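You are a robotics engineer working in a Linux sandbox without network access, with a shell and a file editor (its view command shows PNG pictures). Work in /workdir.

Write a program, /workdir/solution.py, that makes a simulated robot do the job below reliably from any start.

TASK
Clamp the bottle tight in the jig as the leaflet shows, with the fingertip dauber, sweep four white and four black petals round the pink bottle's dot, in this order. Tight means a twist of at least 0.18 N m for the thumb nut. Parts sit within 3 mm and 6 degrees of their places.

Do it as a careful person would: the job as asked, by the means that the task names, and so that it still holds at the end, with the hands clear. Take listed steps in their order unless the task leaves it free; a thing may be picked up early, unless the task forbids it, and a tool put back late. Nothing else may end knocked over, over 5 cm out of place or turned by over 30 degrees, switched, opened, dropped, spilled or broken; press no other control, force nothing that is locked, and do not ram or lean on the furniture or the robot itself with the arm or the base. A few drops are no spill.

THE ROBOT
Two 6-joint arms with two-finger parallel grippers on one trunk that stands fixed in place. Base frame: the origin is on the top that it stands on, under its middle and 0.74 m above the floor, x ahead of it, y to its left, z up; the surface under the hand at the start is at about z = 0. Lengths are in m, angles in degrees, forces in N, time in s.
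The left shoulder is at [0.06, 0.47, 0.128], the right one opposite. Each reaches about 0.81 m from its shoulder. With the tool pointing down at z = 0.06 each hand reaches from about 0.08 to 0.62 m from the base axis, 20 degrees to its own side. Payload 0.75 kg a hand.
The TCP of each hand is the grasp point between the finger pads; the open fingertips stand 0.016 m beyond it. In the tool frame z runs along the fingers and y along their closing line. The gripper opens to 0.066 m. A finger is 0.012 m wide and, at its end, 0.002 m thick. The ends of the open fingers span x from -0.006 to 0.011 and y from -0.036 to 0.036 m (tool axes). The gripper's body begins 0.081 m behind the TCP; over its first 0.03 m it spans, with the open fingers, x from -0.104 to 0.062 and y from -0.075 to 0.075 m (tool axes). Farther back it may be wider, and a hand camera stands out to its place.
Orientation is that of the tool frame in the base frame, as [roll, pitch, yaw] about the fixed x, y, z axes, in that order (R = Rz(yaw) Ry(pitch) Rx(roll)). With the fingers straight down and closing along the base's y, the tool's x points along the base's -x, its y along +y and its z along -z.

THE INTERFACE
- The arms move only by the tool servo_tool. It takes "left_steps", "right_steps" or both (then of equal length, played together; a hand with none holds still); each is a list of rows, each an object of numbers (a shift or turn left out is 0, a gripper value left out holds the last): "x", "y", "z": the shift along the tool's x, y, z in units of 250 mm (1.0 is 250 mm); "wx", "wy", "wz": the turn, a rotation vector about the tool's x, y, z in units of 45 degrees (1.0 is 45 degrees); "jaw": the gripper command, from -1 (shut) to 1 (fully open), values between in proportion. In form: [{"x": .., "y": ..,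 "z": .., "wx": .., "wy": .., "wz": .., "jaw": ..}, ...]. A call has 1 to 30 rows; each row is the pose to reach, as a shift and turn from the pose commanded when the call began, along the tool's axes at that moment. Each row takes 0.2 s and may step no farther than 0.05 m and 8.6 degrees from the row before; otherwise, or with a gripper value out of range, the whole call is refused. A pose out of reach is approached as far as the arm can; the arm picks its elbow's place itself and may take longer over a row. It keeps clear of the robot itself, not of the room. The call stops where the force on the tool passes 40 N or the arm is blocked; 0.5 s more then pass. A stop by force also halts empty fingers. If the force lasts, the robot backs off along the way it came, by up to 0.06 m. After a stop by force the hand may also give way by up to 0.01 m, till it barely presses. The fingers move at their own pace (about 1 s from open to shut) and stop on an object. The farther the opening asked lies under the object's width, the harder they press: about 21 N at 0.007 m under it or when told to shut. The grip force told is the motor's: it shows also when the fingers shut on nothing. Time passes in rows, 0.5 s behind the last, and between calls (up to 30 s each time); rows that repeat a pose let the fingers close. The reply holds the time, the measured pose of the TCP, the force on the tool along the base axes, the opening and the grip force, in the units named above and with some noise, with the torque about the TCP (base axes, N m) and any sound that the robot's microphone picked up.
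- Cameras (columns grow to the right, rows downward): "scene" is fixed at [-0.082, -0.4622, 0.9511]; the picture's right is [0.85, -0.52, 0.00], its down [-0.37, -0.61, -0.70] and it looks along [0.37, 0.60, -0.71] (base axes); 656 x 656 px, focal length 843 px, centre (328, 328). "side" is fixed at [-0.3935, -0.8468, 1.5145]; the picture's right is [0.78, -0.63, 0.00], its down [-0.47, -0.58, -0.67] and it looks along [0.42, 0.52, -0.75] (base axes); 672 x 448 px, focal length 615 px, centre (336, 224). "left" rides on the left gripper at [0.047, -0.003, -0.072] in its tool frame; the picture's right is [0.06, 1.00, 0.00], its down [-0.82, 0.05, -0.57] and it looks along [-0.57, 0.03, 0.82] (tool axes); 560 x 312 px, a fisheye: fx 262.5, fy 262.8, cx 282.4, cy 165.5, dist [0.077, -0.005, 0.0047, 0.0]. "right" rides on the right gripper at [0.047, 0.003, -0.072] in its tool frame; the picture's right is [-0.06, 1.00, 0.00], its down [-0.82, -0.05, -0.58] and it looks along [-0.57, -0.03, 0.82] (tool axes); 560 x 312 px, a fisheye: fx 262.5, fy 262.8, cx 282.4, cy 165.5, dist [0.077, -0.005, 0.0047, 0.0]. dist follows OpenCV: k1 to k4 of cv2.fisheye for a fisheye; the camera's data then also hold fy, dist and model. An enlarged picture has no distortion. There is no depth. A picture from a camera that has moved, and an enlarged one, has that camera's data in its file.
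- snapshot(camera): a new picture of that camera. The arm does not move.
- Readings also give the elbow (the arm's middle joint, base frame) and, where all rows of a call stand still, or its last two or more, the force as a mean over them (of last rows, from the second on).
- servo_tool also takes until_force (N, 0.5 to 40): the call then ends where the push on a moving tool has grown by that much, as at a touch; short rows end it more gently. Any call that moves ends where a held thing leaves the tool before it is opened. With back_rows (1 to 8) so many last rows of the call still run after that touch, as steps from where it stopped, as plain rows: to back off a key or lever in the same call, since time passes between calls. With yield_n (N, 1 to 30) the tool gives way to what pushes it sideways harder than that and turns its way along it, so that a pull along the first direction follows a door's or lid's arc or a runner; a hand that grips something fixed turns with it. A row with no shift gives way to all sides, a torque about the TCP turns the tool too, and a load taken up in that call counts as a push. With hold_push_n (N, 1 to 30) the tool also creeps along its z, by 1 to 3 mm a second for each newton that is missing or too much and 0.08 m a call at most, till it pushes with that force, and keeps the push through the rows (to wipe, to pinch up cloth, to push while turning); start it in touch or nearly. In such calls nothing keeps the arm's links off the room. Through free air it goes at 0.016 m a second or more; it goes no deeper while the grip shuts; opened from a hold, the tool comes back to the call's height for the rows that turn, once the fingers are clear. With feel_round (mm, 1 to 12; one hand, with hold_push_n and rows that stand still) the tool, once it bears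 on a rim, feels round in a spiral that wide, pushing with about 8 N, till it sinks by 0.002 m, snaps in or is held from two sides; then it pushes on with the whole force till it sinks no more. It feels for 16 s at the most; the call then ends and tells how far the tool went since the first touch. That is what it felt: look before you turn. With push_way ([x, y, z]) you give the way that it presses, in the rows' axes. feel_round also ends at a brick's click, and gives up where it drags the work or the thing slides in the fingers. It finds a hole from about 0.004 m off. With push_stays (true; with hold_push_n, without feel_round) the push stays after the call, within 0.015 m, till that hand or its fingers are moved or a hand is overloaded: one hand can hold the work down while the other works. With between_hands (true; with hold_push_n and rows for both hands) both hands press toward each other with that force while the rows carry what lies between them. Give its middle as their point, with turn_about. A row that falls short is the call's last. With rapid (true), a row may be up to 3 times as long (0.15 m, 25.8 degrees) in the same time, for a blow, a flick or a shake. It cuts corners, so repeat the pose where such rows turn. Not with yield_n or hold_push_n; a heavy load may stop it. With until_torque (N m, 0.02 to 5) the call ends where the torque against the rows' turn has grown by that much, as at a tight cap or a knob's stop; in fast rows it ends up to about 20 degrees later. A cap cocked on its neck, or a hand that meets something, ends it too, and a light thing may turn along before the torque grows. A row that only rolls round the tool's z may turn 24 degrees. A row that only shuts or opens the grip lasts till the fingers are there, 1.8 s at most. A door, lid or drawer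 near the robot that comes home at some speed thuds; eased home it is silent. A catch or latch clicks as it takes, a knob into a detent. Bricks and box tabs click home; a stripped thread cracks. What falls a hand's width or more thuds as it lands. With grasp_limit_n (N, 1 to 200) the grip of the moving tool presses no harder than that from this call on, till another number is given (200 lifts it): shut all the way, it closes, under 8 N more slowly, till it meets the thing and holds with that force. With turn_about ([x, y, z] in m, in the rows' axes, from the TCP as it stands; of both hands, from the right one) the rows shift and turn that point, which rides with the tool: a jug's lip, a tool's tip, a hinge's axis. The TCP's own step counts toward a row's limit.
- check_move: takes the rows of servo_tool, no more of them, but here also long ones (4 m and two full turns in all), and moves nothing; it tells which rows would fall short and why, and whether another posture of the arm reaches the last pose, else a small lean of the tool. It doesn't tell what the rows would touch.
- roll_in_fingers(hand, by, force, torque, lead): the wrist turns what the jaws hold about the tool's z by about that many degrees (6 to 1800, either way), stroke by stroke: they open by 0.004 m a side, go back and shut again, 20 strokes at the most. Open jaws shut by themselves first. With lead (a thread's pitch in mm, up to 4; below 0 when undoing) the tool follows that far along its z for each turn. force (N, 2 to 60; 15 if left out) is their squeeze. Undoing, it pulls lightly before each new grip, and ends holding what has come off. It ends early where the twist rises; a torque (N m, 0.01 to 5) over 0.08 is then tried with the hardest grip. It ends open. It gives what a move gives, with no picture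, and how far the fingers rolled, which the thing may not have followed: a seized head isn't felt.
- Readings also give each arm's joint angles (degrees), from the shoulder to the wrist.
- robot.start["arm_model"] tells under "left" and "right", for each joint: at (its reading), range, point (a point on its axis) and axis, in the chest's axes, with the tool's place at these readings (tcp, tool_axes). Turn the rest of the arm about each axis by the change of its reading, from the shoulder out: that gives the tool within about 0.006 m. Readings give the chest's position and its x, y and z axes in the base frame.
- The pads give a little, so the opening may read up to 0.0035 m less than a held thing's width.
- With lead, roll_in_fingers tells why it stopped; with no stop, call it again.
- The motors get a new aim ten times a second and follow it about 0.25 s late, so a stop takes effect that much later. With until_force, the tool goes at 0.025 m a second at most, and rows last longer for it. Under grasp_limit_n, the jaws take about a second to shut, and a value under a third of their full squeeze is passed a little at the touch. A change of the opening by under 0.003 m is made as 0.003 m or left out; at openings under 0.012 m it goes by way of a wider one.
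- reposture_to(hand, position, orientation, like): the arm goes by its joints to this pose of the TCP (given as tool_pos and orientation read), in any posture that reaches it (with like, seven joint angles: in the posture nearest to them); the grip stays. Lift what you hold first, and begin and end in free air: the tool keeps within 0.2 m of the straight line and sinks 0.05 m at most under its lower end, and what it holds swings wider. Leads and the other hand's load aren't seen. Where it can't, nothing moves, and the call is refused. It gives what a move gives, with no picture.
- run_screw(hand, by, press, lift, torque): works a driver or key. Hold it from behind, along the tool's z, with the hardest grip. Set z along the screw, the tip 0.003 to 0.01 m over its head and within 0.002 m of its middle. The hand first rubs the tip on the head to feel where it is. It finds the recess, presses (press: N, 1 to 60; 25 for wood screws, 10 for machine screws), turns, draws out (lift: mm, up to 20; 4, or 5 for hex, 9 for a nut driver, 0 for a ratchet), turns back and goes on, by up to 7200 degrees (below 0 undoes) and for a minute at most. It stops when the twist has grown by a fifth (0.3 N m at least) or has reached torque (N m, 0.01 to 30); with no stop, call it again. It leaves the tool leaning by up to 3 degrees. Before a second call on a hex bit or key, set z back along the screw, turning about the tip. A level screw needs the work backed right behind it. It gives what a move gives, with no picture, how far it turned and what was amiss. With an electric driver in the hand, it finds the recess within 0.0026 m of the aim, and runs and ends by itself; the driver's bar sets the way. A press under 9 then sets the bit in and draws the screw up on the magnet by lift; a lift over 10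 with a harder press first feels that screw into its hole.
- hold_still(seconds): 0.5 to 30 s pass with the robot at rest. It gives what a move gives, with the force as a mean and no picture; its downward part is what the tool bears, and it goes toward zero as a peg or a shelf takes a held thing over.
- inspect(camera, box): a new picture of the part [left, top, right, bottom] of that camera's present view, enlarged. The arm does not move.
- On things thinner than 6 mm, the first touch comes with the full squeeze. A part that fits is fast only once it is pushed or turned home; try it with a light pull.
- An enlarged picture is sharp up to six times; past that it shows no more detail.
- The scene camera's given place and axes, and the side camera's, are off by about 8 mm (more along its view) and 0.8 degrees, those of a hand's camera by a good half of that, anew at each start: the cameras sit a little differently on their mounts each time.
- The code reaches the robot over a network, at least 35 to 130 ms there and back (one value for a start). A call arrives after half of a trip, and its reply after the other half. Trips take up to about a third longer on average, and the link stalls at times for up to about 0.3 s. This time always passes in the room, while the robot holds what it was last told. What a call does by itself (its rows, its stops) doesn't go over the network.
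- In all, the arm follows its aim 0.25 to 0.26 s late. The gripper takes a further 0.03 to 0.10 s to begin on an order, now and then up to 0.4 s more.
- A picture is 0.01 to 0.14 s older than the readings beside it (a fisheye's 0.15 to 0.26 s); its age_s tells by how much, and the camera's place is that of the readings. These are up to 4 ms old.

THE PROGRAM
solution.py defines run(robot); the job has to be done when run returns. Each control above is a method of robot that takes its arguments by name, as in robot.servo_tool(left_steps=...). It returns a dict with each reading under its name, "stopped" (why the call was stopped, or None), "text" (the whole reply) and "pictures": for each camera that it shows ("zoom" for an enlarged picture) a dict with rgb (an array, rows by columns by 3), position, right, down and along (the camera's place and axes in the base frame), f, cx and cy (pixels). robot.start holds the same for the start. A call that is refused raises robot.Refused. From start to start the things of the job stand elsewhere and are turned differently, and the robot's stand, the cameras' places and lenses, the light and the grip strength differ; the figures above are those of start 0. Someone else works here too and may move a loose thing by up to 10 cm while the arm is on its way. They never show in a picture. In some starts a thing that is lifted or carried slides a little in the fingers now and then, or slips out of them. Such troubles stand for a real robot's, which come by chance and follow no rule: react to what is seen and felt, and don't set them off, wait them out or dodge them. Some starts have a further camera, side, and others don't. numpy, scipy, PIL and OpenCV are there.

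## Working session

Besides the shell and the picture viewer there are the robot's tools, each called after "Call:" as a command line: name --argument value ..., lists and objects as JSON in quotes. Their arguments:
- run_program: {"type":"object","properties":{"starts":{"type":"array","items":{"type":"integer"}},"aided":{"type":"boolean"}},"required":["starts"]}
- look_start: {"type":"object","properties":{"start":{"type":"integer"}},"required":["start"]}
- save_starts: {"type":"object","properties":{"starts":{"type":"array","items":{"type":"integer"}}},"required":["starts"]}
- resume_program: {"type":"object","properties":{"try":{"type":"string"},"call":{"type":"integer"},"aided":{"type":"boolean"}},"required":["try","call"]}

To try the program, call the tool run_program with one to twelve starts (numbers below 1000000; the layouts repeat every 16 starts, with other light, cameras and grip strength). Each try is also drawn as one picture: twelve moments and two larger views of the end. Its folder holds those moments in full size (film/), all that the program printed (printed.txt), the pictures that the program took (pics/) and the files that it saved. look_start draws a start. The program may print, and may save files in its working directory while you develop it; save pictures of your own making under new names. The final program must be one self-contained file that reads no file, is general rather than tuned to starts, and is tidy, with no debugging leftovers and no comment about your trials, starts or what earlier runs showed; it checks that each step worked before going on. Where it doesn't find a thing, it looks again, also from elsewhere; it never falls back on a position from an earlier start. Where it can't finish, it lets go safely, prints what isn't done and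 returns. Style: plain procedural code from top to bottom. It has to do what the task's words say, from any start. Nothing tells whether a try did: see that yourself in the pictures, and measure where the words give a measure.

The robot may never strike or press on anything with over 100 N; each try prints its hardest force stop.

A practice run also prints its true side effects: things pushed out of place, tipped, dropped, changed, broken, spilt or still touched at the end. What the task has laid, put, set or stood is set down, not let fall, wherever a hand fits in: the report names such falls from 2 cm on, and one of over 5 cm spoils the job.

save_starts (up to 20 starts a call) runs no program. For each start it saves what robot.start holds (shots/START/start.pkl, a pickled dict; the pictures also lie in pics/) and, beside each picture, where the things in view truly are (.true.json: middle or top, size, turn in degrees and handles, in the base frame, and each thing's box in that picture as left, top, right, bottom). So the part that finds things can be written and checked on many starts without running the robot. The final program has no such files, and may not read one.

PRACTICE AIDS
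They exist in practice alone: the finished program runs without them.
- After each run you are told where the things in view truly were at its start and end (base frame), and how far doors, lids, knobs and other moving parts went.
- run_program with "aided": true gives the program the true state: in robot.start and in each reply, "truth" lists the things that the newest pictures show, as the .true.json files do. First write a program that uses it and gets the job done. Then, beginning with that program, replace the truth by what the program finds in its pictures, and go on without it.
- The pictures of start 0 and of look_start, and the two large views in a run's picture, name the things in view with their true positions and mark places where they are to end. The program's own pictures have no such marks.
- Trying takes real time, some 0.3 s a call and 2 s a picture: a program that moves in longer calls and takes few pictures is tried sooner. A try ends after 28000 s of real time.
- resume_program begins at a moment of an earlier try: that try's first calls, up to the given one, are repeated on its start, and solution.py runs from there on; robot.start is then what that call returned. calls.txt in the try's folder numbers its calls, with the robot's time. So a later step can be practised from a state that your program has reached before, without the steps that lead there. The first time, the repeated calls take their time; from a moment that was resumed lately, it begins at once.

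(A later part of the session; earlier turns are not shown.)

```bash
cd /workdir; cat src/a_geom.py src/b_shapes.py src/d_arm.py
```

```text
from functools import cache
from heapq import heappop, heappush
from itertools import product

import cv2
import numpy as np
from scipy.ndimage import grey_opening, median_filter
from scipy.optimize import least_squares
from scipy.spatial import ConvexHull
from scipy.spatial.transform import Rotation

MM = 0.001
DEG = np.pi / 180


# ---------------------------------------------------------------- poses (4 x 4 matrices)

def pose(p=(0, 0, 0), R=np.eye(3)):
    T = np.eye(4)
    T[:3, :3], T[:3, 3] = R, p
    return T


def shift(x=0.0, y=0.0, z=0.0):
    return pose((x, y, z))


def turn(axis, degrees):
    return pose(R=Rotation.from_euler(axis, degrees, degrees=True).as_matrix())


def inv(T):
    return pose(-T[:3, :3].T @ T[:3, 3], T[:3, :3].T)


def carry(T, points):
    return np.asarray(points) @ T[:3, :3].T + T[:3, 3]


def from_vector(v):
    return pose(v[:3], Rotation.from_rotvec(v[3:]).as_matrix())


def to_vector(T):
    return np.r_[T[:3, 3], Rotation.from_matrix(T[:3, :3]).as_rotvec()]


def unit(v):
    return v / np.maximum(np.linalg.norm(v, axis=-1, keepdims=True), 1e-12)


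def heading(T):
    return np.arctan2(T[1, 0], T[0, 0]) / DEG


def wrap(degrees, period=360):
    return (degrees + period / 2) % period - period / 2


def spread(mm, degrees):
    """Six standard deviations of a pose, from millimetres and degrees (one figure or three each)."""
    return np.r_[np.ones(3) * mm * MM, np.ones(3) * degrees * DEG]


# ---------------------------------------------------------------- shapes (built from millimetres)

def stroke(a, b, pitch=2.0):
    """Points along a straight edge, each with the edge's direction."""
    a, b = np.array(a, float), np.array(b, float)
    length = np.linalg.norm(b - a)
    trim = min(1.0 / length, 0.3)
    s = np.linspace(trim, 1 - trim, max(1, int(length / pitch)))[:, None]
    return np.c_[(a + s * (b - a)) * MM, np.tile((b - a) / length, (len(s), 1))]


def polygon(corners, pitch=2.0):
    return np.concatenate([stroke(a, b, pitch) for a, b in zip(corners, np.roll(corners, -1, 0))])


def rectangle(y, width, depth, z, pitch=2.0):
    return polygon([(a * width / 2, y + b * depth / 2, z) for a, b in ((1, 1), (-1, 1), (-1, -1), (1, -1))], pitch)


def ring(x, y, z, radius, count=24):
    a = np.arange(count) * 2 * np.pi / count
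    return np.c_[np.c_[x + radius * np.cos(a), y + radius * np.sin(a), z + 0 * a] * MM, -np.sin(a), np.cos(a), 0 * a]


def plate_edges(profile, thickness, smooth=()):
    """Edges of an upright plate with this (x, z) profile; smooth corners have no edge across."""
    half = thickness / 2
    faces = [polygon([(x, y, z) for x, z in profile]) for y in (half, -half)]
    return faces + [stroke((x, -half, z), (x, half, z), 1.0) for k, (x, z) in enumerate(profile) if k not in smooth]


def solid(points, grow=-0.25):
    """The points' convex hull: its face planes, moved outward by grow, and its corners."""
    hull = ConvexHull(np.array(points, float))
    planes = np.unique(np.round(hull.equations, 5), axis=0)
    return {"planes": np.c_[planes[:, :3], (planes[:, 3] - grow) * MM], "corners": hull.points[hull.vertices] * MM}


def block(xs, ys, zs, grow=-0.25):
    return solid([(x, y, z) for x in xs for y in ys for z in zs], grow)


def slab(profile, thickness):
    return solid([(x, y, z) for x, z in profile for y in (thickness / 2, -thickness / 2)])


def turned(origin, axis, profile, grow=-0.4):
    """The convex solid of a (length, radius) profile turned round an axis."""
    u = np.array([0, 1.0, 0])
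    v = np.cross(axis, u)
    return solid([np.array(origin) + s * np.array(axis) + r * (u * np.cos(a) + v * np.sin(a))
                  for s, r in profile for a in np.arange(12) * np.pi / 6], grow)


def lathe(origin, axis, profile, pitch=2.0):
    """Samples of a (length, radius) profile, from which a round part's contour is worked out."""
    lengths, radii = np.array(profile, float).T
    s = np.arange(lengths[0] + 0.5, lengths[-1], pitch)
    slope = np.interp(s + 0.5, lengths, radii) - np.interp(s - 0.5, lengths, radii)
    return np.array(origin) * MM, np.array(axis, float), s * MM, np.interp(s, lengths, radii) * MM, slope


def shape(edges, solids, lathes=(), tint=None):
    return {"edges": np.concatenate([np.zeros((0, 6))] + list(edges)), "solids": solids, "lathes": lathes, "tint": tint}


def skin(solids, pitch):
    """Points spread over the surface of solids, about pitch millimetres apart."""
    points = []
    for body in solids:
        for a, b, c in body["corners"][ConvexHull(body["corners"]).simplices]:
            count = int(max(np.linalg.norm(side) for side in (a - b, b - c, c - a)) / (pitch * MM)) + 2
            u, v = np.triu_indices(count)
            points.append(a + np.outer(u, b - a) / (count - 1) + np.outer(count - 1 - v, c - a) / (count - 1))
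    points = np.concatenate([body["corners"] for body in solids] + points)
    return points[np.unique(np.round(points / (0.8 * pitch * MM)), axis=0, return_index=True)[1]]


# ---------------------------------------------------------------- the things of the job

PLATE, SLOT_FLOOR, STUD_TOP = 18.0, 6.0, 123.0     # heights in the jig, whose y runs toward the bottle's neck
RACK_FLOOR = 4.0                                   # the height at which parts stand in their rack
# A tint is a set of weights for the logarithms of red, green and blue, and the least sum that counts.
TEAL, RED = ((-1, 0.5, 0.5), 0.08), ((1, -1, 0), 0.42)
YELLOW, PINK = ((0.3, 0.7, -1), 0.58), ((0.3, -1, 0.7), 0.0)
STUDS = ((36, 90), (-36, 90))
SLOTS = ((-105, 81), (-15, 81), (-154, 51), (154, 51))
BOTTLE_PROFILE = ((-145, 22), (-142, 28), (-137, 31.3), (-130, 33.4), (-120, 35.1), (-100, 35.8), (-15, 35.8),
                  (-5, 35.4), (5, 33.6), (15, 30.1), (25, 26.3), (35, 23.3), (45, 21.5), (70, 19.3), (100, 16.4),
                  (117, 13.8), (145, 13.3))


def jig_shape():
    edges = [rectangle(0, 110, 350, PLATE, 4), rectangle(0, 110, 350, 0, 8)]
    edges += [rectangle(y, length, 13, PLATE) for y, length in SLOTS] + [ring(x, y, STUD_TOP, 3, 12) for x, y in STUDS]
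    studs = [turned((x, y, 0), (0, 0, 1), ((PLATE, 4), (STUD_TOP - 1, 4))) for x, y in STUDS]
    return shape(edges, [block((-55, 55), (-175, 175), (0, PLATE))] + studs,
                 [lathe((x, y, 0), (0, 0, 1), ((PLATE + 4, 4), (STUD_TOP - 2, 4))) for x, y in STUDS])


def saddle_shape():
    profile = [(-40, 0), (40, 0), (40, 45.5), (30, 45.5), (0, 15.5), (-30, 45.5), (-40, 45.5)]
    halves = [slab([(-side, 0), (40 * side, 0), (40 * side, 45.5), (30 * side, 45.5), (-side, 14.5)], 12)
              for side in (1, -1)]
    return shape(plate_edges(profile, 11.8), halves, tint=TEAL)


def stop_shape():
    arc = [(14 + 11 * np.cos(a), 67 + 11 * np.sin(a)) for a in np.linspace(0, np.pi / 2, 4)]
    profile = [(-25, 0), (25, 0)] + arc + [(-x, z) for x, z in arc[::-1]]
    corners = [lathe((x, 0, 67), (0, 1, 0), ((-5.5, 11), (5.5, 11)), 0.7) for x in (14, -14)]
    return shape(plate_edges(profile, 11.8, smooth=range(2, 10)), [slab(profile, 12)], corners, RED)


def rest_shape():
    profile = [(-48, 0), (48, 0), (48, 74), (20, 74), (20, 35.7), (-20, 35.7), (-20, 74), (-48, 74)]
    posts = [block((20 * side, 48 * side), (-10, 10), (0, 74)) for side in (1, -1)]
    return shape(plate_edges(profile, 19.8) + [ring(x, 0, 74, 4.8, 16) for x, _ in STUDS],
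                 posts + [block((-22, 22), (-10, 10), (0, 35.7))])


def bar_shape():
    profile = [(-48, 0), (48, 0), (48, 14), (-48, 14)]
    return shape(plate_edges(profile, 19.8) + [ring(x, 0, 14, 4.8, 16) for x, _ in STUDS], [slab(profile, 20)],
                 tint=YELLOW)


def nut_shape():
    return shape([ring(0, 0, 17, 13.3, 36), ring(0, 0, 17, 4.2, 16), ring(0, 0, 5.5, 13.7, 36)],
                 [turned((0, 0, 0), (0, 0, 1), ((0, 7), (5.5, 13.7), (16, 13.7), (17, 13.3)))],
                 [lathe((0, 0, 0), (0, 0, 1), ((5.5, 13.7), (16, 13.7)), 1.0)])


def bottle_shape():
    """The bottle lies with its middle at the origin and its neck toward -x."""
    pieces = [turned((0, 0, 0), (-1, 0, 0), BOTTLE_PROFILE[a:b], -0.8) for a, b in ((0, 10), (9, 12), (11, 17))]
    ends = [ring(0, 0, -s, r, 24)[:, [2, 0, 1, 5, 3, 4]] for s, r in ((-145, 22), (144, 12))]
    return shape(ends, pieces, [lathe((0, 0, 0), (-1, 0, 0), BOTTLE_PROFILE[:-1])], PINK)


def rack_shape():
    slots = ((-75, 83), (-25, 53), (25, 83), (75, 53))
    return shape([rectangle(0, 100, 200, 14, 3)] + [rectangle(y, length, 15, 14) for y, length in slots],
                 [block((-50, 50), (-100, 100), (0, 14))])


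def dauber_shape():
    """The dauber stands on its tip."""
    foam = [(6 - 6 * np.cos(a), 6 * np.sin(a)) for a in np.linspace(0.05, np.pi / 2, 8)] + [(12, 6)]
    profiles = (foam, ((12, 8), (89, 8), (92, 6)))
    return shape([ring(0, 0, 12, 8, 36)], [turned((0, 0, 0), (0, 0, 1), profile, -0.25) for profile in profiles],
                 [lathe((0, 0, 0), (0, 0, 1), profile, 1.0) for profile in profiles])


def handle_shape():
    """What shows of the dauber above its block."""
    profile = ((32, 8), (89, 8), (92, 6))
    return shape([ring(0, 0, 92, 6.5)], [turned((0, 0, 0), (0, 0, 1), profile)], [lathe((0, 0, 0), (0, 0, 1), profile)])


def holder_shape():
    uprights = [stroke((x, y, 0), (x, y, 34)) for x in (22.5, -22.5) for y in (22.5, -22.5)]
    return shape([rectangle(0, 45, 45, 34), rectangle(0, 45, 45, 0), ring(0, 0, 34, 9.1)] + uprights,
                 [block((-22.5, 22.5), (-22.5, 22.5), (0, 34))])


def kind(name, shape_of_part, colour, width, grips=(), height=0.0):
    """A sort of part.

    colour gives the ranges of its lightness, redness and yellowness, as logarithms and beside the table's wood.
    grips are places (x, z) on the part for the fingertips, which close along its y on this width.
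    height is that of its origin over the table.
    """
    return {"name": name, "shape": shape_of_part, "skin": skin(shape_of_part["solids"], 8), "colour": colour,
            "width": width, "grips": grips, "height": height * MM}


ANY = (-9, 9)
WOOD, PAPER = (ANY, (-0.07, 0.25), (-0.12, 0.2)), ((-0.45, 9), (-0.26, -0.07), (-0.31, -0.13))
WHITE, BLACK = ((0.15, 9), (-0.3, -0.07), (-0.4, -0.15)), ((-9, -0.8), (-0.3, -0.08), (-0.4, -0.17))
SADDLE = kind("saddle", saddle_shape(), (ANY, (-9, -0.3), (-9, -0.13)), 12, ((24, 25), (32, 33), (-24, 25)))
STOP = kind("end stop", stop_shape(), (ANY, (0.32, 9), ANY), 12, ((4, 42), (4, 60)))
REST = kind("neck rest", rest_shape(), ((-9, -0.25), (-0.08, 0.22), (-0.24, 0.12)), 20, ((0, 26), (34, 62)))
BOTTLE = kind("bottle", bottle_shape(), ((-0.4, 9), (-0.13, 0.1), (-9, -0.29)), 44, height=40)
BAR = kind("clamp bar", bar_shape(), (ANY, (-0.2, 0.2), (0.22, 9)), 20, ((10, 5), (10, 8), (-10, 5), (-10, 8)))
NUT = kind("thumb nut", nut_shape(), ((-9, -0.2), (-0.27, -0.07), (-0.4, -0.14)), 28, ((1, 6),))
HANDLE = kind("dauber", handle_shape(), (ANY, (-9, -0.22), (-0.08, 9)), 16, height=4)
DAUBER = kind("dauber", dauber_shape(), HANDLE["colour"], 16, height=4)
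HOLDER = kind("dauber's block", holder_shape(), WOOD, 45)

# ---------------------------------------------------------------- the arms

JOINTS = [0, 1, 3, 4, 5, 6]            # the third of the seven readings belongs to no joint
DOWN = pose(R=np.diag([-1.0, 1.0, -1.0]))
FULL_OPENING = 66.0
WRIST_REACH = 0.597                    # from the shoulder, with the elbow still a little bent
TIPS = shift(3.9 * MM, 0, 15.5 * MM)   # the point between the fingertips, in the tool's frame
# What is unknown about an arm: six joint offsets (degrees), the sag of shoulder, elbow and
# wrist (degrees per N m), and the place of its foot beside the jig (mm).
ERROR_SPREAD = np.r_[2.0, 2.0, 2.0, 3.0, 3.0, 3.0, 0.2, 0.4, 1.0, 1.0, 20.0, 20.0, 1.0]


class Failed(Exception):
    """A step of the job could not be done."""


def new_arm(robot, side):
    first = robot.start
    arm = {"robot": robot, "side": side, "model": first["arm_model"][side], "errors": np.zeros(len(ERROR_SPREAD)),
           "error_doubt": np.diag(ERROR_SPREAD ** 2), "sightings": [], "fix": np.zeros(6), "load": None,
           "chest": pose(first["chest position"], np.array(first["chest axes"]).T)}
    note(arm, first)
    arm["mount"] = inv(arm["read"]) @ prepare(first["pictures"][side])["told"]
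    arm["home"] = arm["angles"]
    arm["foot"] = carry(arm["chest"], arm["model"]["point"][0]) * [1, 1, 0]
    return arm


def note(arm, reply):
    side = arm["side"]
    arm["reply"] = reply
    arm["read"] = pose(reply[side + "_tool_pos"],
                       Rotation.from_euler("xyz", reply[side + "_orientation"], degrees=True).as_matrix())
    arm["angles"] = np.array(reply[side + "_joint angles"])[JOINTS]
    arm["opening"] = reply[side + "_opening"] / MM
    arm["force"] = np.array(reply.get(side + "_mean force", reply[side + "_force"]))
    return reply


def forward(arm, angles):
    """Tool poses, joint axes and points on them, for rows of six joint angles."""
    model, angles = arm["model"], np.atleast_2d(angles)
    T = np.tile(arm["chest"], (len(angles), 1, 1))
    axes, points = [], []
    for column, k in enumerate(JOINTS):
        axis, point = unit(np.array(model["axis"][k])), np.array(model["point"][k])
        axes.append(T[:, :3, :3] @ axis)
        points.append(T[:, :3, :3] @ point + T[:, :3, 3])
        step = np.tile(np.eye(4), (len(angles), 1, 1))
        step[:, :3, :3] = Rotation.from_rotvec(np.outer(angles[:, column] - model["at"][k], axis) * DEG).as_matrix()
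        step[:, :3, 3] = point - step[:, :3, :3] @ point
        T = T @ step
    tool = pose(model["tcp"], Rotation.from_matrix(np.array(model["tool_axes"]).T).as_matrix())
    return T @ tool, np.stack(axes, 1), np.stack(points, 1)


def warp(arm, angles, errors):
    """Transforms from the tool's pose as read to its true pose, for rows of joint angles."""
    tools, axes, points = forward(arm, angles)
    hand = tools[:, :3, :3] @ [-0.015, 0, -0.11] + tools[:, :3, 3]
    masses = ((0.8, (points[:, 1] + points[:, 2]) / 2, 1), (0.9, (points[:, 2] + points[:, 4]) / 2, 2), (0.75, hand, 4))
    bent = np.atleast_2d(angles) + errors[:6]
    for joint, sag in zip((1, 2, 3, 4), errors[6:10]):
        for mass, middle, last in masses:
            if joint <= last:
                bent[:, joint] += sag * (np.cross(middle - points[:, joint], [0, 0, -9.8 * mass]) * axes[:, joint]).sum(1)
    return pose(errors[10:] * MM) @ forward(arm, bent)[0] @ np.linalg.inv(tools)


def true_pose(arm, angles):
    return warp(arm, angles, arm["errors"])[0] @ forward(arm, angles)[0][0]


def hand_pose(arm):
    """Where the tool truly is: the reading, corrected by the calibration and by the last look."""
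    T = warp(arm, arm["angles"], arm["errors"])[0] @ arm["read"]
    return pose(T[:3, 3] + arm["fix"][:3], Rotation.from_rotvec(arm["fix"][3:]).as_matrix() @ T[:3, :3])


def correct(arm, true):
    """Takes over a true pose of the tool that was seen in a picture."""
    T = warp(arm, arm["angles"], arm["errors"])[0] @ arm["read"]
    arm["fix"] = np.r_[true[:3, 3] - T[:3, 3], to_vector(true @ inv(T))[3:]]


def pose_doubt(arm):
    """Covariance of the tool's true pose, in its own frame."""
    base = warp(arm, arm["angles"], arm["errors"])[0] @ arm["read"]
    rates = np.stack([to_vector(inv(base) @ warp(arm, arm["angles"], arm["errors"] + 0.01 * step)[0] @ arm["read"])
                      for step in np.eye(len(ERROR_SPREAD))], 1) / 0.01
    return rates @ arm["error_doubt"] @ rates.T + np.diag(spread(1.0, 0.3) ** 2)


def calibrate(arm):
    """Fits the arm's errors to all the tool poses that were seen against the jig."""
    angles, reads, trues, weights = (np.array(column) for column in zip(*arm["sightings"]))

    def misses(errors):
        gaps = np.linalg.inv(trues) @ warp(arm, angles, errors) @ reads
        gaps = np.c_[gaps[:, :3, 3], Rotation.from_matrix(gaps[:, :3, :3]).as_rotvec()]
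        return np.r_[np.einsum("kij,kj->ki", weights, gaps).ravel(), errors / ERROR_SPREAD]

    result = least_squares(misses, arm["errors"], loss="soft_l1", f_scale=2.0)
    arm["errors"], arm["error_doubt"] = result.x, np.linalg.inv(result.jac.T @ result.jac)


def joint_rates(arm, angles):
    """How the tool shifts and turns, in the base's axes, for each degree of each joint."""
    tools, axes, points = forward(arm, angles)
    return np.r_[np.cross(axes[0], tools[0, :3, 3] - points[0]).T, axes[0].T] * DEG


def in_range(arm, angles):
    """Which rows of joint angles are well within the joints' ranges and the arm's reach."""
    low, high = np.array(arm["model"]["range"])[JOINTS].T
    points = forward(arm, angles)[2]
    inside = ((angles > low + 3) & (angles < high - 3)).all(-1)
    return inside & (np.linalg.norm(points[:, 4] - points[:, 1], axis=1) < WRIST_REACH)


def angles_for(arm, target):
    """Joint angles that put the tool at a true pose with the elbow up, or None if it is out of reach."""
    bearing = np.arctan2(*(target[:3, 3] - 0.19 * target[:3, 2] - arm["foot"])[1::-1]) / DEG
    angles = np.array([arm["model"]["axis"][0][2] * bearing, 10.0, 100.0, 0.0, 70.0, 0.0])
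    tools, axes, _ = forward(arm, angles)
    angles[5] = wrap(heading(inv(tools[0]) @ target) * np.sign(axes[0, 5] @ tools[0, :3, 2]))
    for _ in range(20):
        tool = true_pose(arm, angles)
        gap = np.r_[target[:3, 3] - tool[:3, 3], to_vector(target @ inv(tool))[3:]]
        if np.abs(gap).max() < 1e-4:
            angles[5] = wrap(angles[5])
            return angles if in_range(arm, angles)[0] else None
        rates = joint_rates(arm, angles)
        step = np.linalg.solve(rates.T @ rates + 1e-9 * np.eye(6), rates.T @ gap)
        angles = angles + step * min(1, 25 / np.abs(step).max())
    return None


def row(step, jaw=None):
    values = dict(zip(("x", "y", "z", "wx", "wy", "wz"), map(float, np.r_[step[:3] / 0.25, step[3:] / DEG / 45])))
    return values if jaw is None else {**values, "jaw": jaw}


def play(arm, rows, **options):
    """Plays rows. Unless options ask for a stop, a stop means that the hand has met or lost something."""
    try:
        reply = note(arm, arm["robot"].servo_tool(**{arm["side"] + "_steps": rows}, **options))
    except arm["robot"].Refused as refusal:
        raise Failed("a move of the %s arm was refused: %s" % (arm["side"], refusal))
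    if reply["stopped"] and not options:
        raise Failed("the %s arm %s" % (arm["side"], reply["stopped"].split(";")[0]))
    return reply


def follow(arm, path, rest=1, **options):
    """Plays tool poses, given relative to the present one, in as few calls as they need."""
    path, origin = list(path) + [path[-1]] * rest, np.eye(4)
    for first in range(0, len(path), 30):
        reply = play(arm, [row(to_vector(inv(origin) @ T)) for T in path[first:first + 30]], **options)
        origin = path[first:first + 30][-1]
        if reply["stopped"]:
            break
    return reply


def eased(step, pace=20.0, spin=6.0):
    """Shares of a step, row by row, that start and end gently: pace mm and spin degrees a row at most."""
    count = int(np.ceil(1.3 * max(np.linalg.norm(step[:3]) / MM / pace, np.linalg.norm(step[3:]) / DEG / spin, 0.1)))
    s = np.arange(1, count + 1) / count
    return s - 0.3 * np.sin(2 * np.pi * s) / (2 * np.pi)


def glide(arm, target, pace=20.0, rest=1, **options):
    """A straight move to a true pose near by."""
    step = to_vector(inv(hand_pose(arm)) @ target)
    return follow(arm, [from_vector(step * s) for s in eased(step, pace)], rest, **options)


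def settle(arm, target, mm=(1.0, 1.0, 2.0), degrees=0.7, tries=12, point=np.eye(4)):
    """Nudges a point that rides with the tool to a true pose; the joints stick, so it takes many small steps."""
    for count in range(tries + 1):
        now = hand_pose(arm) @ point
        gap = np.r_[target[:3, 3] - now[:3, 3], to_vector(target @ inv(now))[3:]]
        if (np.abs(to_vector(inv(target) @ now)) <= spread(np.array(mm), np.array(degrees))).all():
            return True
        if count < tries:
            gap *= np.r_[0.55, 0.55, 0.8, 0.5, 0.5, 0.5] if count else 0.8
            aim = pose(now[:3, 3] + gap[:3], Rotation.from_rotvec(gap[3:]).as_matrix() @ now[:3, :3])
            glide(arm, aim @ inv(point), rest=0)
    return False


def set_opening(arm, millimetres, rows=1, **options):
    jaw = float(np.clip(2 * millimetres / FULL_OPENING - 1, -1, 1))
    return play(arm, [{"jaw": jaw}] * rows, **options)
```

```bash
cd /workdir; cat src/c_vision.py src/e_plan.py
```

```text
# ---------------------------------------------------------------- pictures and edge fitting

def prepare(picture):
    """A picture's lens data, with a smoothed copy in which edges count by their contrast."""
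    view = dict(picture)
    view["image"] = cv2.GaussianBlur(np.log(picture["rgb"].astype(np.float32) + 20), (0, 0), 0.7)
    view["told"] = pose(picture["position"],
                        Rotation.from_matrix(np.c_[picture["right"], picture["down"], picture["along"]]).as_matrix())
    view["camera"], view["open"] = view["told"], np.ones(picture["rgb"].shape[:2], np.uint8)
    return view


def project(view, points):
    """Pixels of points given in the camera's frame."""
    x, y, z = points[..., 0], points[..., 1], points[..., 2]
    if view.get("model") == "fisheye":
        r = np.maximum(np.hypot(x, y), 1e-9)
        angle = np.minimum(np.arctan2(r, z), 1.5)
        scale = angle * np.polyval(np.r_[view["dist"][::-1], 1], angle ** 2) / r
    else:
        scale = 1 / np.maximum(z, 1e-3)
    return np.stack([view["cx"] + view["f"] * x * scale, view["cy"] + view.get("fy", view["f"]) * y * scale], -1)


def rays(view, pixels):
    """Unit directions of pixels in the camera's frame."""
    xy = (np.asarray(pixels, float) - [view["cx"], view["cy"]]) / [view["f"], view.get("fy", view["f"])]
    if view.get("model") != "fisheye":
        return unit(np.concatenate([xy, np.ones_like(xy[..., :1])], -1))
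    table = np.linspace(0, 1.5, 300)
    angle = np.interp(np.linalg.norm(xy, axis=-1, keepdims=True),
                      table * np.polyval(np.r_[view["dist"][::-1], 1], table ** 2), table)
    return np.concatenate([unit(xy) * np.sin(angle), np.cos(angle)], -1)


def on_level(view, camera, pixels, z):
    """Where the rays through these pixels meet the level plane at height z."""
    ways = rays(view, pixels) @ camera[:3, :3].T
    return camera[:3, 3] + ways * (z - camera[2, 3]) / np.minimum(ways[..., 2:], -1e-3)


def in_frame(view, pixels, margin=3):
    rows, columns = view["rgb"].shape[:2]
    return ((pixels >= margin) & (pixels <= [columns - 1 - margin, rows - 1 - margin])).all(-1)


def sample(image, pixels):
    flat = pixels.reshape(len(pixels), -1, 2).astype(np.float32)
    values = cv2.remap(image, flat, None, cv2.INTER_LINEAR, borderMode=cv2.BORDER_REPLICATE)
    return values.reshape(pixels.shape[:-1] + image.shape[2:])


def hidden(eye, points, things):
    """Which points lie behind a solid of these things, seen from the eye."""
    covered = np.zeros(len(points), bool)
    for thing in things:
        back = inv(thing["pose"])
        start, ends = carry(back, eye), carry(back, points)
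        for body in thing["shape"]["solids"]:
            planes = body["planes"]
            gap = planes[:, :3] @ start + planes[:, 3]
            rate = (ends - start) @ planes[:, :3].T
            crossing = -gap / np.where(np.abs(rate) < 1e-12, 1e-12, rate)
            enter = np.where(rate < 0, crossing, 0).max(1)
            leave = np.where(rate >= 0, crossing, 1).min(1)
            covered |= enter < leave
    return covered


def outline(thing, eye):
    """Points and directions, in the thing's frame, of its edges and of its round parts' contours."""
    eye = carry(inv(thing["pose"]), eye)
    rows = [thing["shape"]["edges"]]
    for origin, axis, s, r, slope in thing["shape"]["lathes"]:
        along = (eye - origin) @ axis
        across = eye - origin - along * axis
        toward, aside = unit(across), np.cross(axis, unit(across))
        cosine = (r + slope * (along - s)) / max(np.linalg.norm(across), 1e-6)
        seen = np.abs(cosine) < 0.95
        for side in (1, -1):
            out = np.outer(cosine[seen], toward) + side * np.outer(np.sqrt(1 - cosine[seen] ** 2), aside)
            points = origin + np.outer(s[seen], axis) + r[seen, None] * out
            rows.append(np.c_[points, unit(np.cross(out - np.outer(slope[seen], axis), eye - points))])
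    return np.concatenate(rows)


def traces(view, relative, edges):
    """Pixels and unit normals of edge points; relative is their thing's pose in the camera's frame."""
    points = carry(relative, edges[:, :3])
    pixels = project(view, points)
    along = project(view, points + 1e-4 * edges[:, 3:] @ relative[:3, :3].T) - pixels
    return pixels, unit(along[:, ::-1] * [1, -1])


def visible_edges(view, camera, thing, blockers):
    edges = outline(thing, camera[:3, 3])
    points = carry(thing["pose"], edges[:, :3])
    sight = unit(points - camera[:3, 3])
    keep = in_frame(view, project(view, carry(inv(camera), points))) & (sight @ camera[:3, 2] > 0.3)
    keep &= np.abs((sight * (edges[:, 3:] @ thing["pose"][:3, :3].T)).sum(1)) < 0.995
    edges, points = edges[keep], points[keep]
    return edges[~hidden(camera[:3, 3], points, [thing] + [b for b in blockers if b is not thing])]


def tinted(colours, tint):
    """How surely, from 0 to 1, these logarithmic colours are of a tint."""
    return np.clip(0.5 + (colours @ np.float32(tint[0]) - tint[1]) / 0.12, 0, 1)


def nearest_steps(view, pixels, normals, reach, tint=None):
    """For each point, the distance along its normal to the likeliest colour step, and its strength.

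    With a tint, steps that have it on one side are preferred.
    """
    offsets = np.arange(-reach - 1.5, reach + 1.6, 0.5)
    tangents = normals[:, ::-1] * [1, -1]
    lines = pixels[:, None] + offsets[:, None] * normals[:, None]
    profile = sum(sample(view["image"], lines + k * tangents[:, None]) for k in (-2, -1, 0, 1, 2)) / 5
    slope = np.linalg.norm(profile[:, 4:] - profile[:, :-4], axis=-1)
    middle, before, after = slope[:, 1:-1], slope[:, :-2], slope[:, 2:]
    places = offsets[3:-3] + 0.25 * (after - before) / np.maximum(2 * middle - before - after, 1e-6)
    peaks = (middle >= before) & (middle > after)
    merit = np.where(peaks, np.sqrt(np.minimum(middle, 0.8)) * np.exp(-0.5 * (offsets[3:-3] / (0.8 * reach)) ** 2), 0)
    if tint:
        own = tinted(profile, tint)
        merit *= 0.25 + 0.75 * np.maximum(own[:, :-6], own[:, 6:])
    best = merit.argmax(1)[:, None]
    strength = np.take_along_axis(np.where(peaks, middle, 0), best, 1)[:, 0]
    return np.where(strength > 0, np.take_along_axis(places, best, 1)[:, 0], 0), strength


def edge_rates(view, relative, edges, normals):
    """How far the edge points move along their normals as their thing shifts and turns in its own frame."""
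    points = carry(relative, edges[:, :3])
    base = project(view, points)
    push = np.stack([((project(view, points + 1e-5 * axis) - base) * normals).sum(1) / 1e-5
                     for axis in relative[:3, :3].T], 1)
    return np.c_[push, np.cross(edges[:, :3], push)]


def transfer(T):
    """Carries a small shift and turn from the frame at T to the frame that T is given in."""
    A = np.zeros((6, 6))
    A[:3, :3] = A[3:, 3:] = T[:3, :3]
    A[:3, 3:] = np.cross(T[:3, 3], T[:3, :3].T).T
    return A


def fit(views, camera, things, blockers=(), doubt=None, reaches=(8, 5, 3, 2, 2)):
    """Moves the camera and the things until the things' edges lie on the pictures' colour steps.

    The views share one camera. doubt is the covariance of its pose (None: it is fixed); a thing's
    "spread" tells how far it may be from its "guess". Each thing gets a new "pose", its "match"
    (the share of its edges that were found) and their "count". Returns the camera's pose.
    """
    first, size = camera, 6 * (len(things) + 1)
    finest = min(view["f"] for view in views)
    for reach in reaches:
        found = []
        for view in views:
            span = min(reach * (view["f"] / finest if reach > 2 else 1), 30)
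            for k, thing in enumerate(things):
                edges = visible_edges(view, camera, thing, list(things) + list(blockers))
                if len(edges):
                    pixels, normals = traces(view, inv(camera) @ thing["pose"], edges)
                    offsets, strength = nearest_steps(view, pixels, normals, span, thing["shape"]["tint"])
                    crowding = np.minimum(1, view["f"] / 400) if len(views) > 1 else 1
                    found.append((view, k, edges, normals, pixels + offsets[:, None] * normals,
                                  crowding * np.clip((strength - 0.04) / 0.15, 0, 1), span))
        for _ in range(3):
            H, g = np.zeros((size, size)), np.zeros(size)
            H[:6, :6] = np.linalg.inv(np.eye(6) * 1e-14 + (0 if doubt is None else doubt))
            g[:6] = -H[:6, :6] @ to_vector(inv(first) @ camera)
            for k, thing in enumerate(things):
                own = slice(6 * k + 6, 6 * k + 12)
                H[own, own] = np.diag(1 / (thing["spread"] ** 2 + 1e-14))
                g[own] = -H[own, own] @ to_vector(inv(thing["guess"]) @ thing["pose"])
                thing["count"], thing["hits"] = 0, 0
            for view, k, edges, normals, targets, trust, span in found:
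                relative = inv(camera) @ things[k]["pose"]
                miss = ((targets - project(view, carry(relative, edges[:, :3]))) * normals).sum(1)
                scale = max(0.35 * span, 0.7)
                weight = trust / (1 + (miss / scale) ** 2) ** 2 / (2 * scale) ** 2
                J = np.zeros((len(edges), size))
                J[:, 6 * k + 6:6 * k + 12] = edge_rates(view, relative, edges, normals)
                J[:, :6] = -J[:, 6 * k + 6:6 * k + 12] @ transfer(inv(relative))
                H += J.T @ (J * weight[:, None])
                g += J.T @ (weight * miss)
                things[k]["count"] += len(edges)
                things[k]["hits"] += ((trust > 0.1) & (np.abs(miss) < 1.2 + 0.0008 * view["f"])).sum()
            step = np.linalg.solve(H, g)
            camera = camera @ from_vector(step[:6])
            for k, thing in enumerate(things):
                thing["pose"] = thing["pose"] @ from_vector(step[6 * k + 6:6 * k + 12])
    for thing in things:
        thing["match"] = thing["hits"] / max(thing["count"], 1)
    views[0]["doubt"] = np.linalg.inv(H)[:6, :6]
    return camera


def edge_maps(view, slack):
    """For eight edge directions, how strong an edge of that direction lies within slack pixels."""
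    dx, dy = (cv2.Sobel(view["image"], cv2.CV_32F, *order) / 4 for order in ((1, 0), (0, 1)))
    total = np.sqrt((dx ** 2 + dy ** 2).sum(-1)) + 1e-6
    disc = cv2.getStructuringElement(cv2.MORPH_ELLIPSE, (2 * slack + 1, 2 * slack + 1))
    maps = []
    for angle in np.arange(8) * np.pi / 8:
        part = np.linalg.norm(dx * np.cos(angle) + dy * np.sin(angle), axis=-1) / total
        strength = (np.clip((total - 0.06) / 0.25, 0, 1) * part ** 10).astype(np.float32)
        maps.append(cv2.GaussianBlur(cv2.dilate(strength, disc), (0, 0), 0.5 * slack + 0.3))
    return np.stack(maps)


def agreement(view, maps, relatives, edges):
    """Mean edge strength under a thing's edges, for many poses of it in the camera's frame."""
    points = np.einsum("kij,nj->kni", relatives[:, :3, :3], edges[:, :3]) + relatives[:, None, :3, 3]
    pixels = project(view, points)
    along = project(view, points + 1e-3 * np.einsum("kij,nj->kni", relatives[:, :3, :3], edges[:, 3:])) - pixels
    bins = np.round(np.arctan2(-along[..., 0], along[..., 1]) * 8 / np.pi).astype(int) % 8
    inside = in_frame(view, pixels, 1)
    u, v = np.round(np.where(inside[..., None], pixels, 0)).astype(int).transpose(2, 0, 1)
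    return np.where(inside, maps[bins, v, u], 0.15).mean(1)


def scatter(T, covariance, count, rng):
    """Poses drawn at random round T, with this covariance in T's own frame."""
    steps = rng.multivariate_normal(np.zeros(6), covariance, count, method="eigh")
    moves = np.tile(np.eye(4), (count, 1, 1))
    moves[:, :3, :3], moves[:, :3, 3] = Rotation.from_rotvec(steps[:, 3:]).as_matrix(), steps[:, :3]
    return T @ moves


def climb(first, covariance, merit, count):
    """The pose of the highest merit round a first one, by ever narrower random tries; merit gets them and a slack."""
    rng, seeds = np.random.default_rng(0), first[None]
    for slack, narrowing in ((5, 1.1), (3, 0.35), (2, 0.15), (1, 0.06)):
        tries = np.concatenate([seeds] + [scatter(T, covariance * narrowing ** 2, count // len(seeds), rng)
                                          for T in seeds])
        seeds = tries[np.argsort(-merit(tries, slack))[:12]]
    return seeds[0]


def search(view, camera, thing, blockers, covariance, count=2500):
    """The pose of a thing that suits the picture's edges best, within a covariance round its pose."""
    edges = visible_edges(view, camera, thing, blockers)
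    if len(edges) < 10:
        return thing["pose"]
    edges, precision = edges[::1 + len(edges) // 160], np.linalg.inv(covariance + np.eye(6) * 1e-10)

    def merit(tries, slack):
        away = inv(thing["pose"]) @ tries
        away = np.c_[away[:, :3, 3], Rotation.from_matrix(away[:, :3, :3]).as_rotvec()]
        return agreement(view, edge_maps(view, slack), inv(camera) @ tries, edges) - 0.002 * ((away @ precision) * away).sum(1)

    return climb(thing["pose"], covariance, merit, count)


def placed(shape, T, mm=0.0, degrees=0.0):
    """A thing of this shape, believed to be at T within so many millimetres and degrees."""
    return {"shape": shape, "pose": T, "guess": T, "spread": spread(np.array(mm), np.array(degrees))}


# ---------------------------------------------------------------- keeping clear

ROOMY = 0.02      # the distance from everything that long moves keep


def finger_solids(opening, grow):
    sections = (((8.9, -1), (0, 2), 15.5), ((20, -21), (5, 26), -39), ((26, -28), (6, 34), -52), ((20, -28), (8, 34), -80))
    return [solid([(x, side * (opening / 2 + y), z) for xs, ys, z in piece for x in xs for y in ys], grow)
            for side in (1, -1) for piece in (sections[:2], sections[1:])]


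@cache
def hand_skin(opening):
    """Points on the fingers, the rail, the camera, the mount opposite it and the wrist, in the tool's frame."""
    body = (((-28, 26), (-75, 75), (-115, -81)), ((35, 62), (-12, 12), (-88, -64)),
            ((-104, -55), (-23, 23), (-140, -98)), ((-32, 32), (-35, 35), (-230, -115)))
    return np.concatenate([skin(finger_solids(opening, 0), 6), skin([block(*ranges) for ranges in body], 13)])


def distance_to(things, clouds):
    """For each cloud of points, its least distance from the things' solids; below zero where it reaches into one."""
    least = np.full(len(clouds), ROOMY + 0.025)
    points, owners = clouds.reshape(-1, 3), np.repeat(np.arange(len(clouds)), clouds.shape[1])
    low, high = points.min(0), points.max(0)
    for thing in things:
        for body in thing["shape"]["solids"]:
            corners = carry(thing["pose"], body["corners"])
            start, end = corners.min(0) - least.max(), corners.max(0) + least.max()
            if (start < high).all() and (end > low).all():
                near = ((points > start) & (points < end)).all(1)
                gaps = carry(inv(thing["pose"]), points[near]) @ body["planes"][:, :3].T + body["planes"][:, 3]
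                np.minimum.at(least, owners[near], gaps.max(1))
    return least


def obstacles(arm, room, *spared):
    """All that stands on the table, but for the held part and the spared ones."""
    parts = [part for part in room["parts"] if not any(part is other for other in (arm["load"], *spared))]
    return [room["jig"]] + room["racks"] + parts


def off_foot(points):
    """How far points, given from the arm's foot, are from the space that the robot keeps free round that foot."""
    radius, height = np.hypot(points[..., 0], points[..., 1]), points[..., 2]
    return np.minimum(np.maximum(radius - 0.106, height - 0.076), np.maximum(radius - 0.068, height - 0.17)).min(-1)


def clearance(arm, room, angles, things, opening, cargo=None):
    """For rows of joint angles, how far the hand, points that it carries and the arm's links are from everything."""
    tools, axes, points = forward(arm, angles)
    true = warp(arm, angles, arm["errors"]) @ tools
    own = hand_skin(round(opening))
    hand = (own if cargo is None else np.concatenate([own, cargo])) @ true[:, :3, :3].transpose(0, 2, 1) + true[:, None, :3, 3]
    own = own @ tools[:, :3, :3].transpose(0, 2, 1) + tools[:, None, :3, 3]
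    shoulder, elbow, wrist = points[:, 1], points[:, 2], points[:, 4]
    knee = shoulder + Rotation.from_rotvec(-11.3 * DEG * axes[:, 1]).apply(elbow - shoulder)
    links = np.concatenate([np.linspace(shoulder, knee, 16, axis=1), np.linspace(elbow, wrist, 12, axis=1)], 1)
    upper_arm = np.linalg.norm(own[:, ::5, None] - links[:, None, :12:2], axis=-1).min((1, 2)) - 0.05
    foot_error = arm["errors"][10:] * MM
    return np.min([distance_to(things + room["walls"], hand), distance_to(room["walls"], links + foot_error) - 0.022,
                   hand[..., 2].min(1) + 0.007, upper_arm, off_foot(own - arm["foot"]),
                   off_foot(hand - arm["foot"] - foot_error) + 0.008], 0)


def cargo_of(arm):
    return carry(arm["grip"], arm["load"]["kind"]["skin"]) if arm["load"] else None


def swing(arm, goal, pace=28.0):
    """A move in which all joints turn evenly to the goal's angles."""
    fine = forward(arm, np.linspace(arm["angles"], goal, 21))[0]
    length, twist = (20 * max(np.linalg.norm(to_vector(inv(a) @ b)[part]) for a, b in zip(fine, fine[1:]))
                     for part in (slice(3), slice(3, 6)))
    shares = eased(np.r_[length, 0, 0, twist, 0, 0], pace if length > 0.08 else pace / 3, 8.0)
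    arm["fix"] = np.zeros(6)
    follow(arm, inv(fine[0]) @ forward(arm, arm["angles"] + np.outer(shares, goal - arm["angles"]))[0])


def stations(a, b):
    """Joint angles at short intervals on an even move."""
    return np.linspace(a, b, int(np.abs(b - a)[:5].max() / 1.5 + abs(b - a)[5] / 8) + 3)


def way_out(arm, start, hub, measure):
    """Joint angles on the roomiest short way from start to the hub, found step by step on a lattice."""
    moves = np.array([move for move in product((-1, 0, 1), (-1, 0, 1), (0, 1)) if any(move)])
    least = min(measure(start)[0] - 0.0015, 0.003)
    hub = np.r_[hub[:5], start[5]]
    queue, visited = [(0.0, 0.0, (0, 0, 0), [tuple(start)])], set()
    while queue and len(visited) < 500:
        _, cost, cell, way = heappop(queue)
        if cell not in visited:
            visited.add(cell)
            here = np.array(way[-1])
            if measure(here)[0] > ROOMY and measure(stations(here, hub)).min() > ROOMY:
                return np.array(way + [hub])
            steps = np.linalg.solve(joint_rates(arm, here), np.c_[moves * 0.012, 0 * moves].T).T * [1, 1, 1, 1, 1, 0]
            gaps = np.minimum(measure(here + steps / 2), measure(here + steps))
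            costs = cost + np.linalg.norm(moves, axis=1) * (1 + 4 * (1 - gaps / ROOMY).clip(0) ** 2)
            remaining = np.linalg.norm(forward(arm, here + steps)[0][:, :3, 3] - forward(arm, hub)[0][0, :3, 3], axis=1)
            for k in np.flatnonzero((gaps > least) & in_range(arm, here + steps)):
                heappush(queue, (costs[k] + 2 * remaining[k] / 0.012, costs[k], tuple(cell + moves[k]),
                                 way + [tuple(here + steps[k])]))
    raise Failed("the %s arm finds no clear way" % arm["side"])


def find_way(arm, room, goal):
    """Joint angles to pass on a clear way to the goal: by a hub in free air, with all short cuts that are as safe."""
    things, cargo = obstacles(arm, room), cargo_of(arm)

    def measure(angles):
        return clearance(arm, room, angles, things, arm["opening"], cargo)

    if measure(stations(arm["angles"], goal)).min() > ROOMY:
        return [goal]
    inward = unit(room["jig"]["pose"][:3, 3] - arm["foot"])
    hub = angles_for(arm, pose(arm["foot"] + 0.33 * inward + [0, 0, 0.25]) @ DOWN)
    way = np.concatenate([way_out(arm, arm["angles"], hub, measure), way_out(arm, goal, hub, measure)[::-1]])
    gaps, passed = measure(way).clip(None, ROOMY), [0]
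    while passed[-1] < len(way) - 1:
        for k in range(len(way) - 1, passed[-1], -1):
            cut = stations(way[passed[-1]], way[k])
            nearest = np.linalg.norm(cut[:, None, :3] - way[passed[-1]:k + 1, :3], axis=-1).argmin(1)
            if k == passed[-1] + 1 or (measure(cut) > gaps[passed[-1] + nearest] - 0.002).all():
                passed.append(k)
                break
    debug("way with", len(passed) - 2, "vias; gaps", gaps[passed] / MM)
    return way[passed[1:]]


def travel(arm, room, target, pace=28.0):
    """Goes to a true pose on a clear way."""
    goal = angles_for(arm, target)
    if goal is None:
        raise Failed("a pose is out of the %s arm's reach" % arm["side"])
    for angles in find_way(arm, room, goal):
        swing(arm, angles, pace)


def go_home(arm, room):
    for angles in find_way(arm, room, arm["home"]):
        swing(arm, angles)
```

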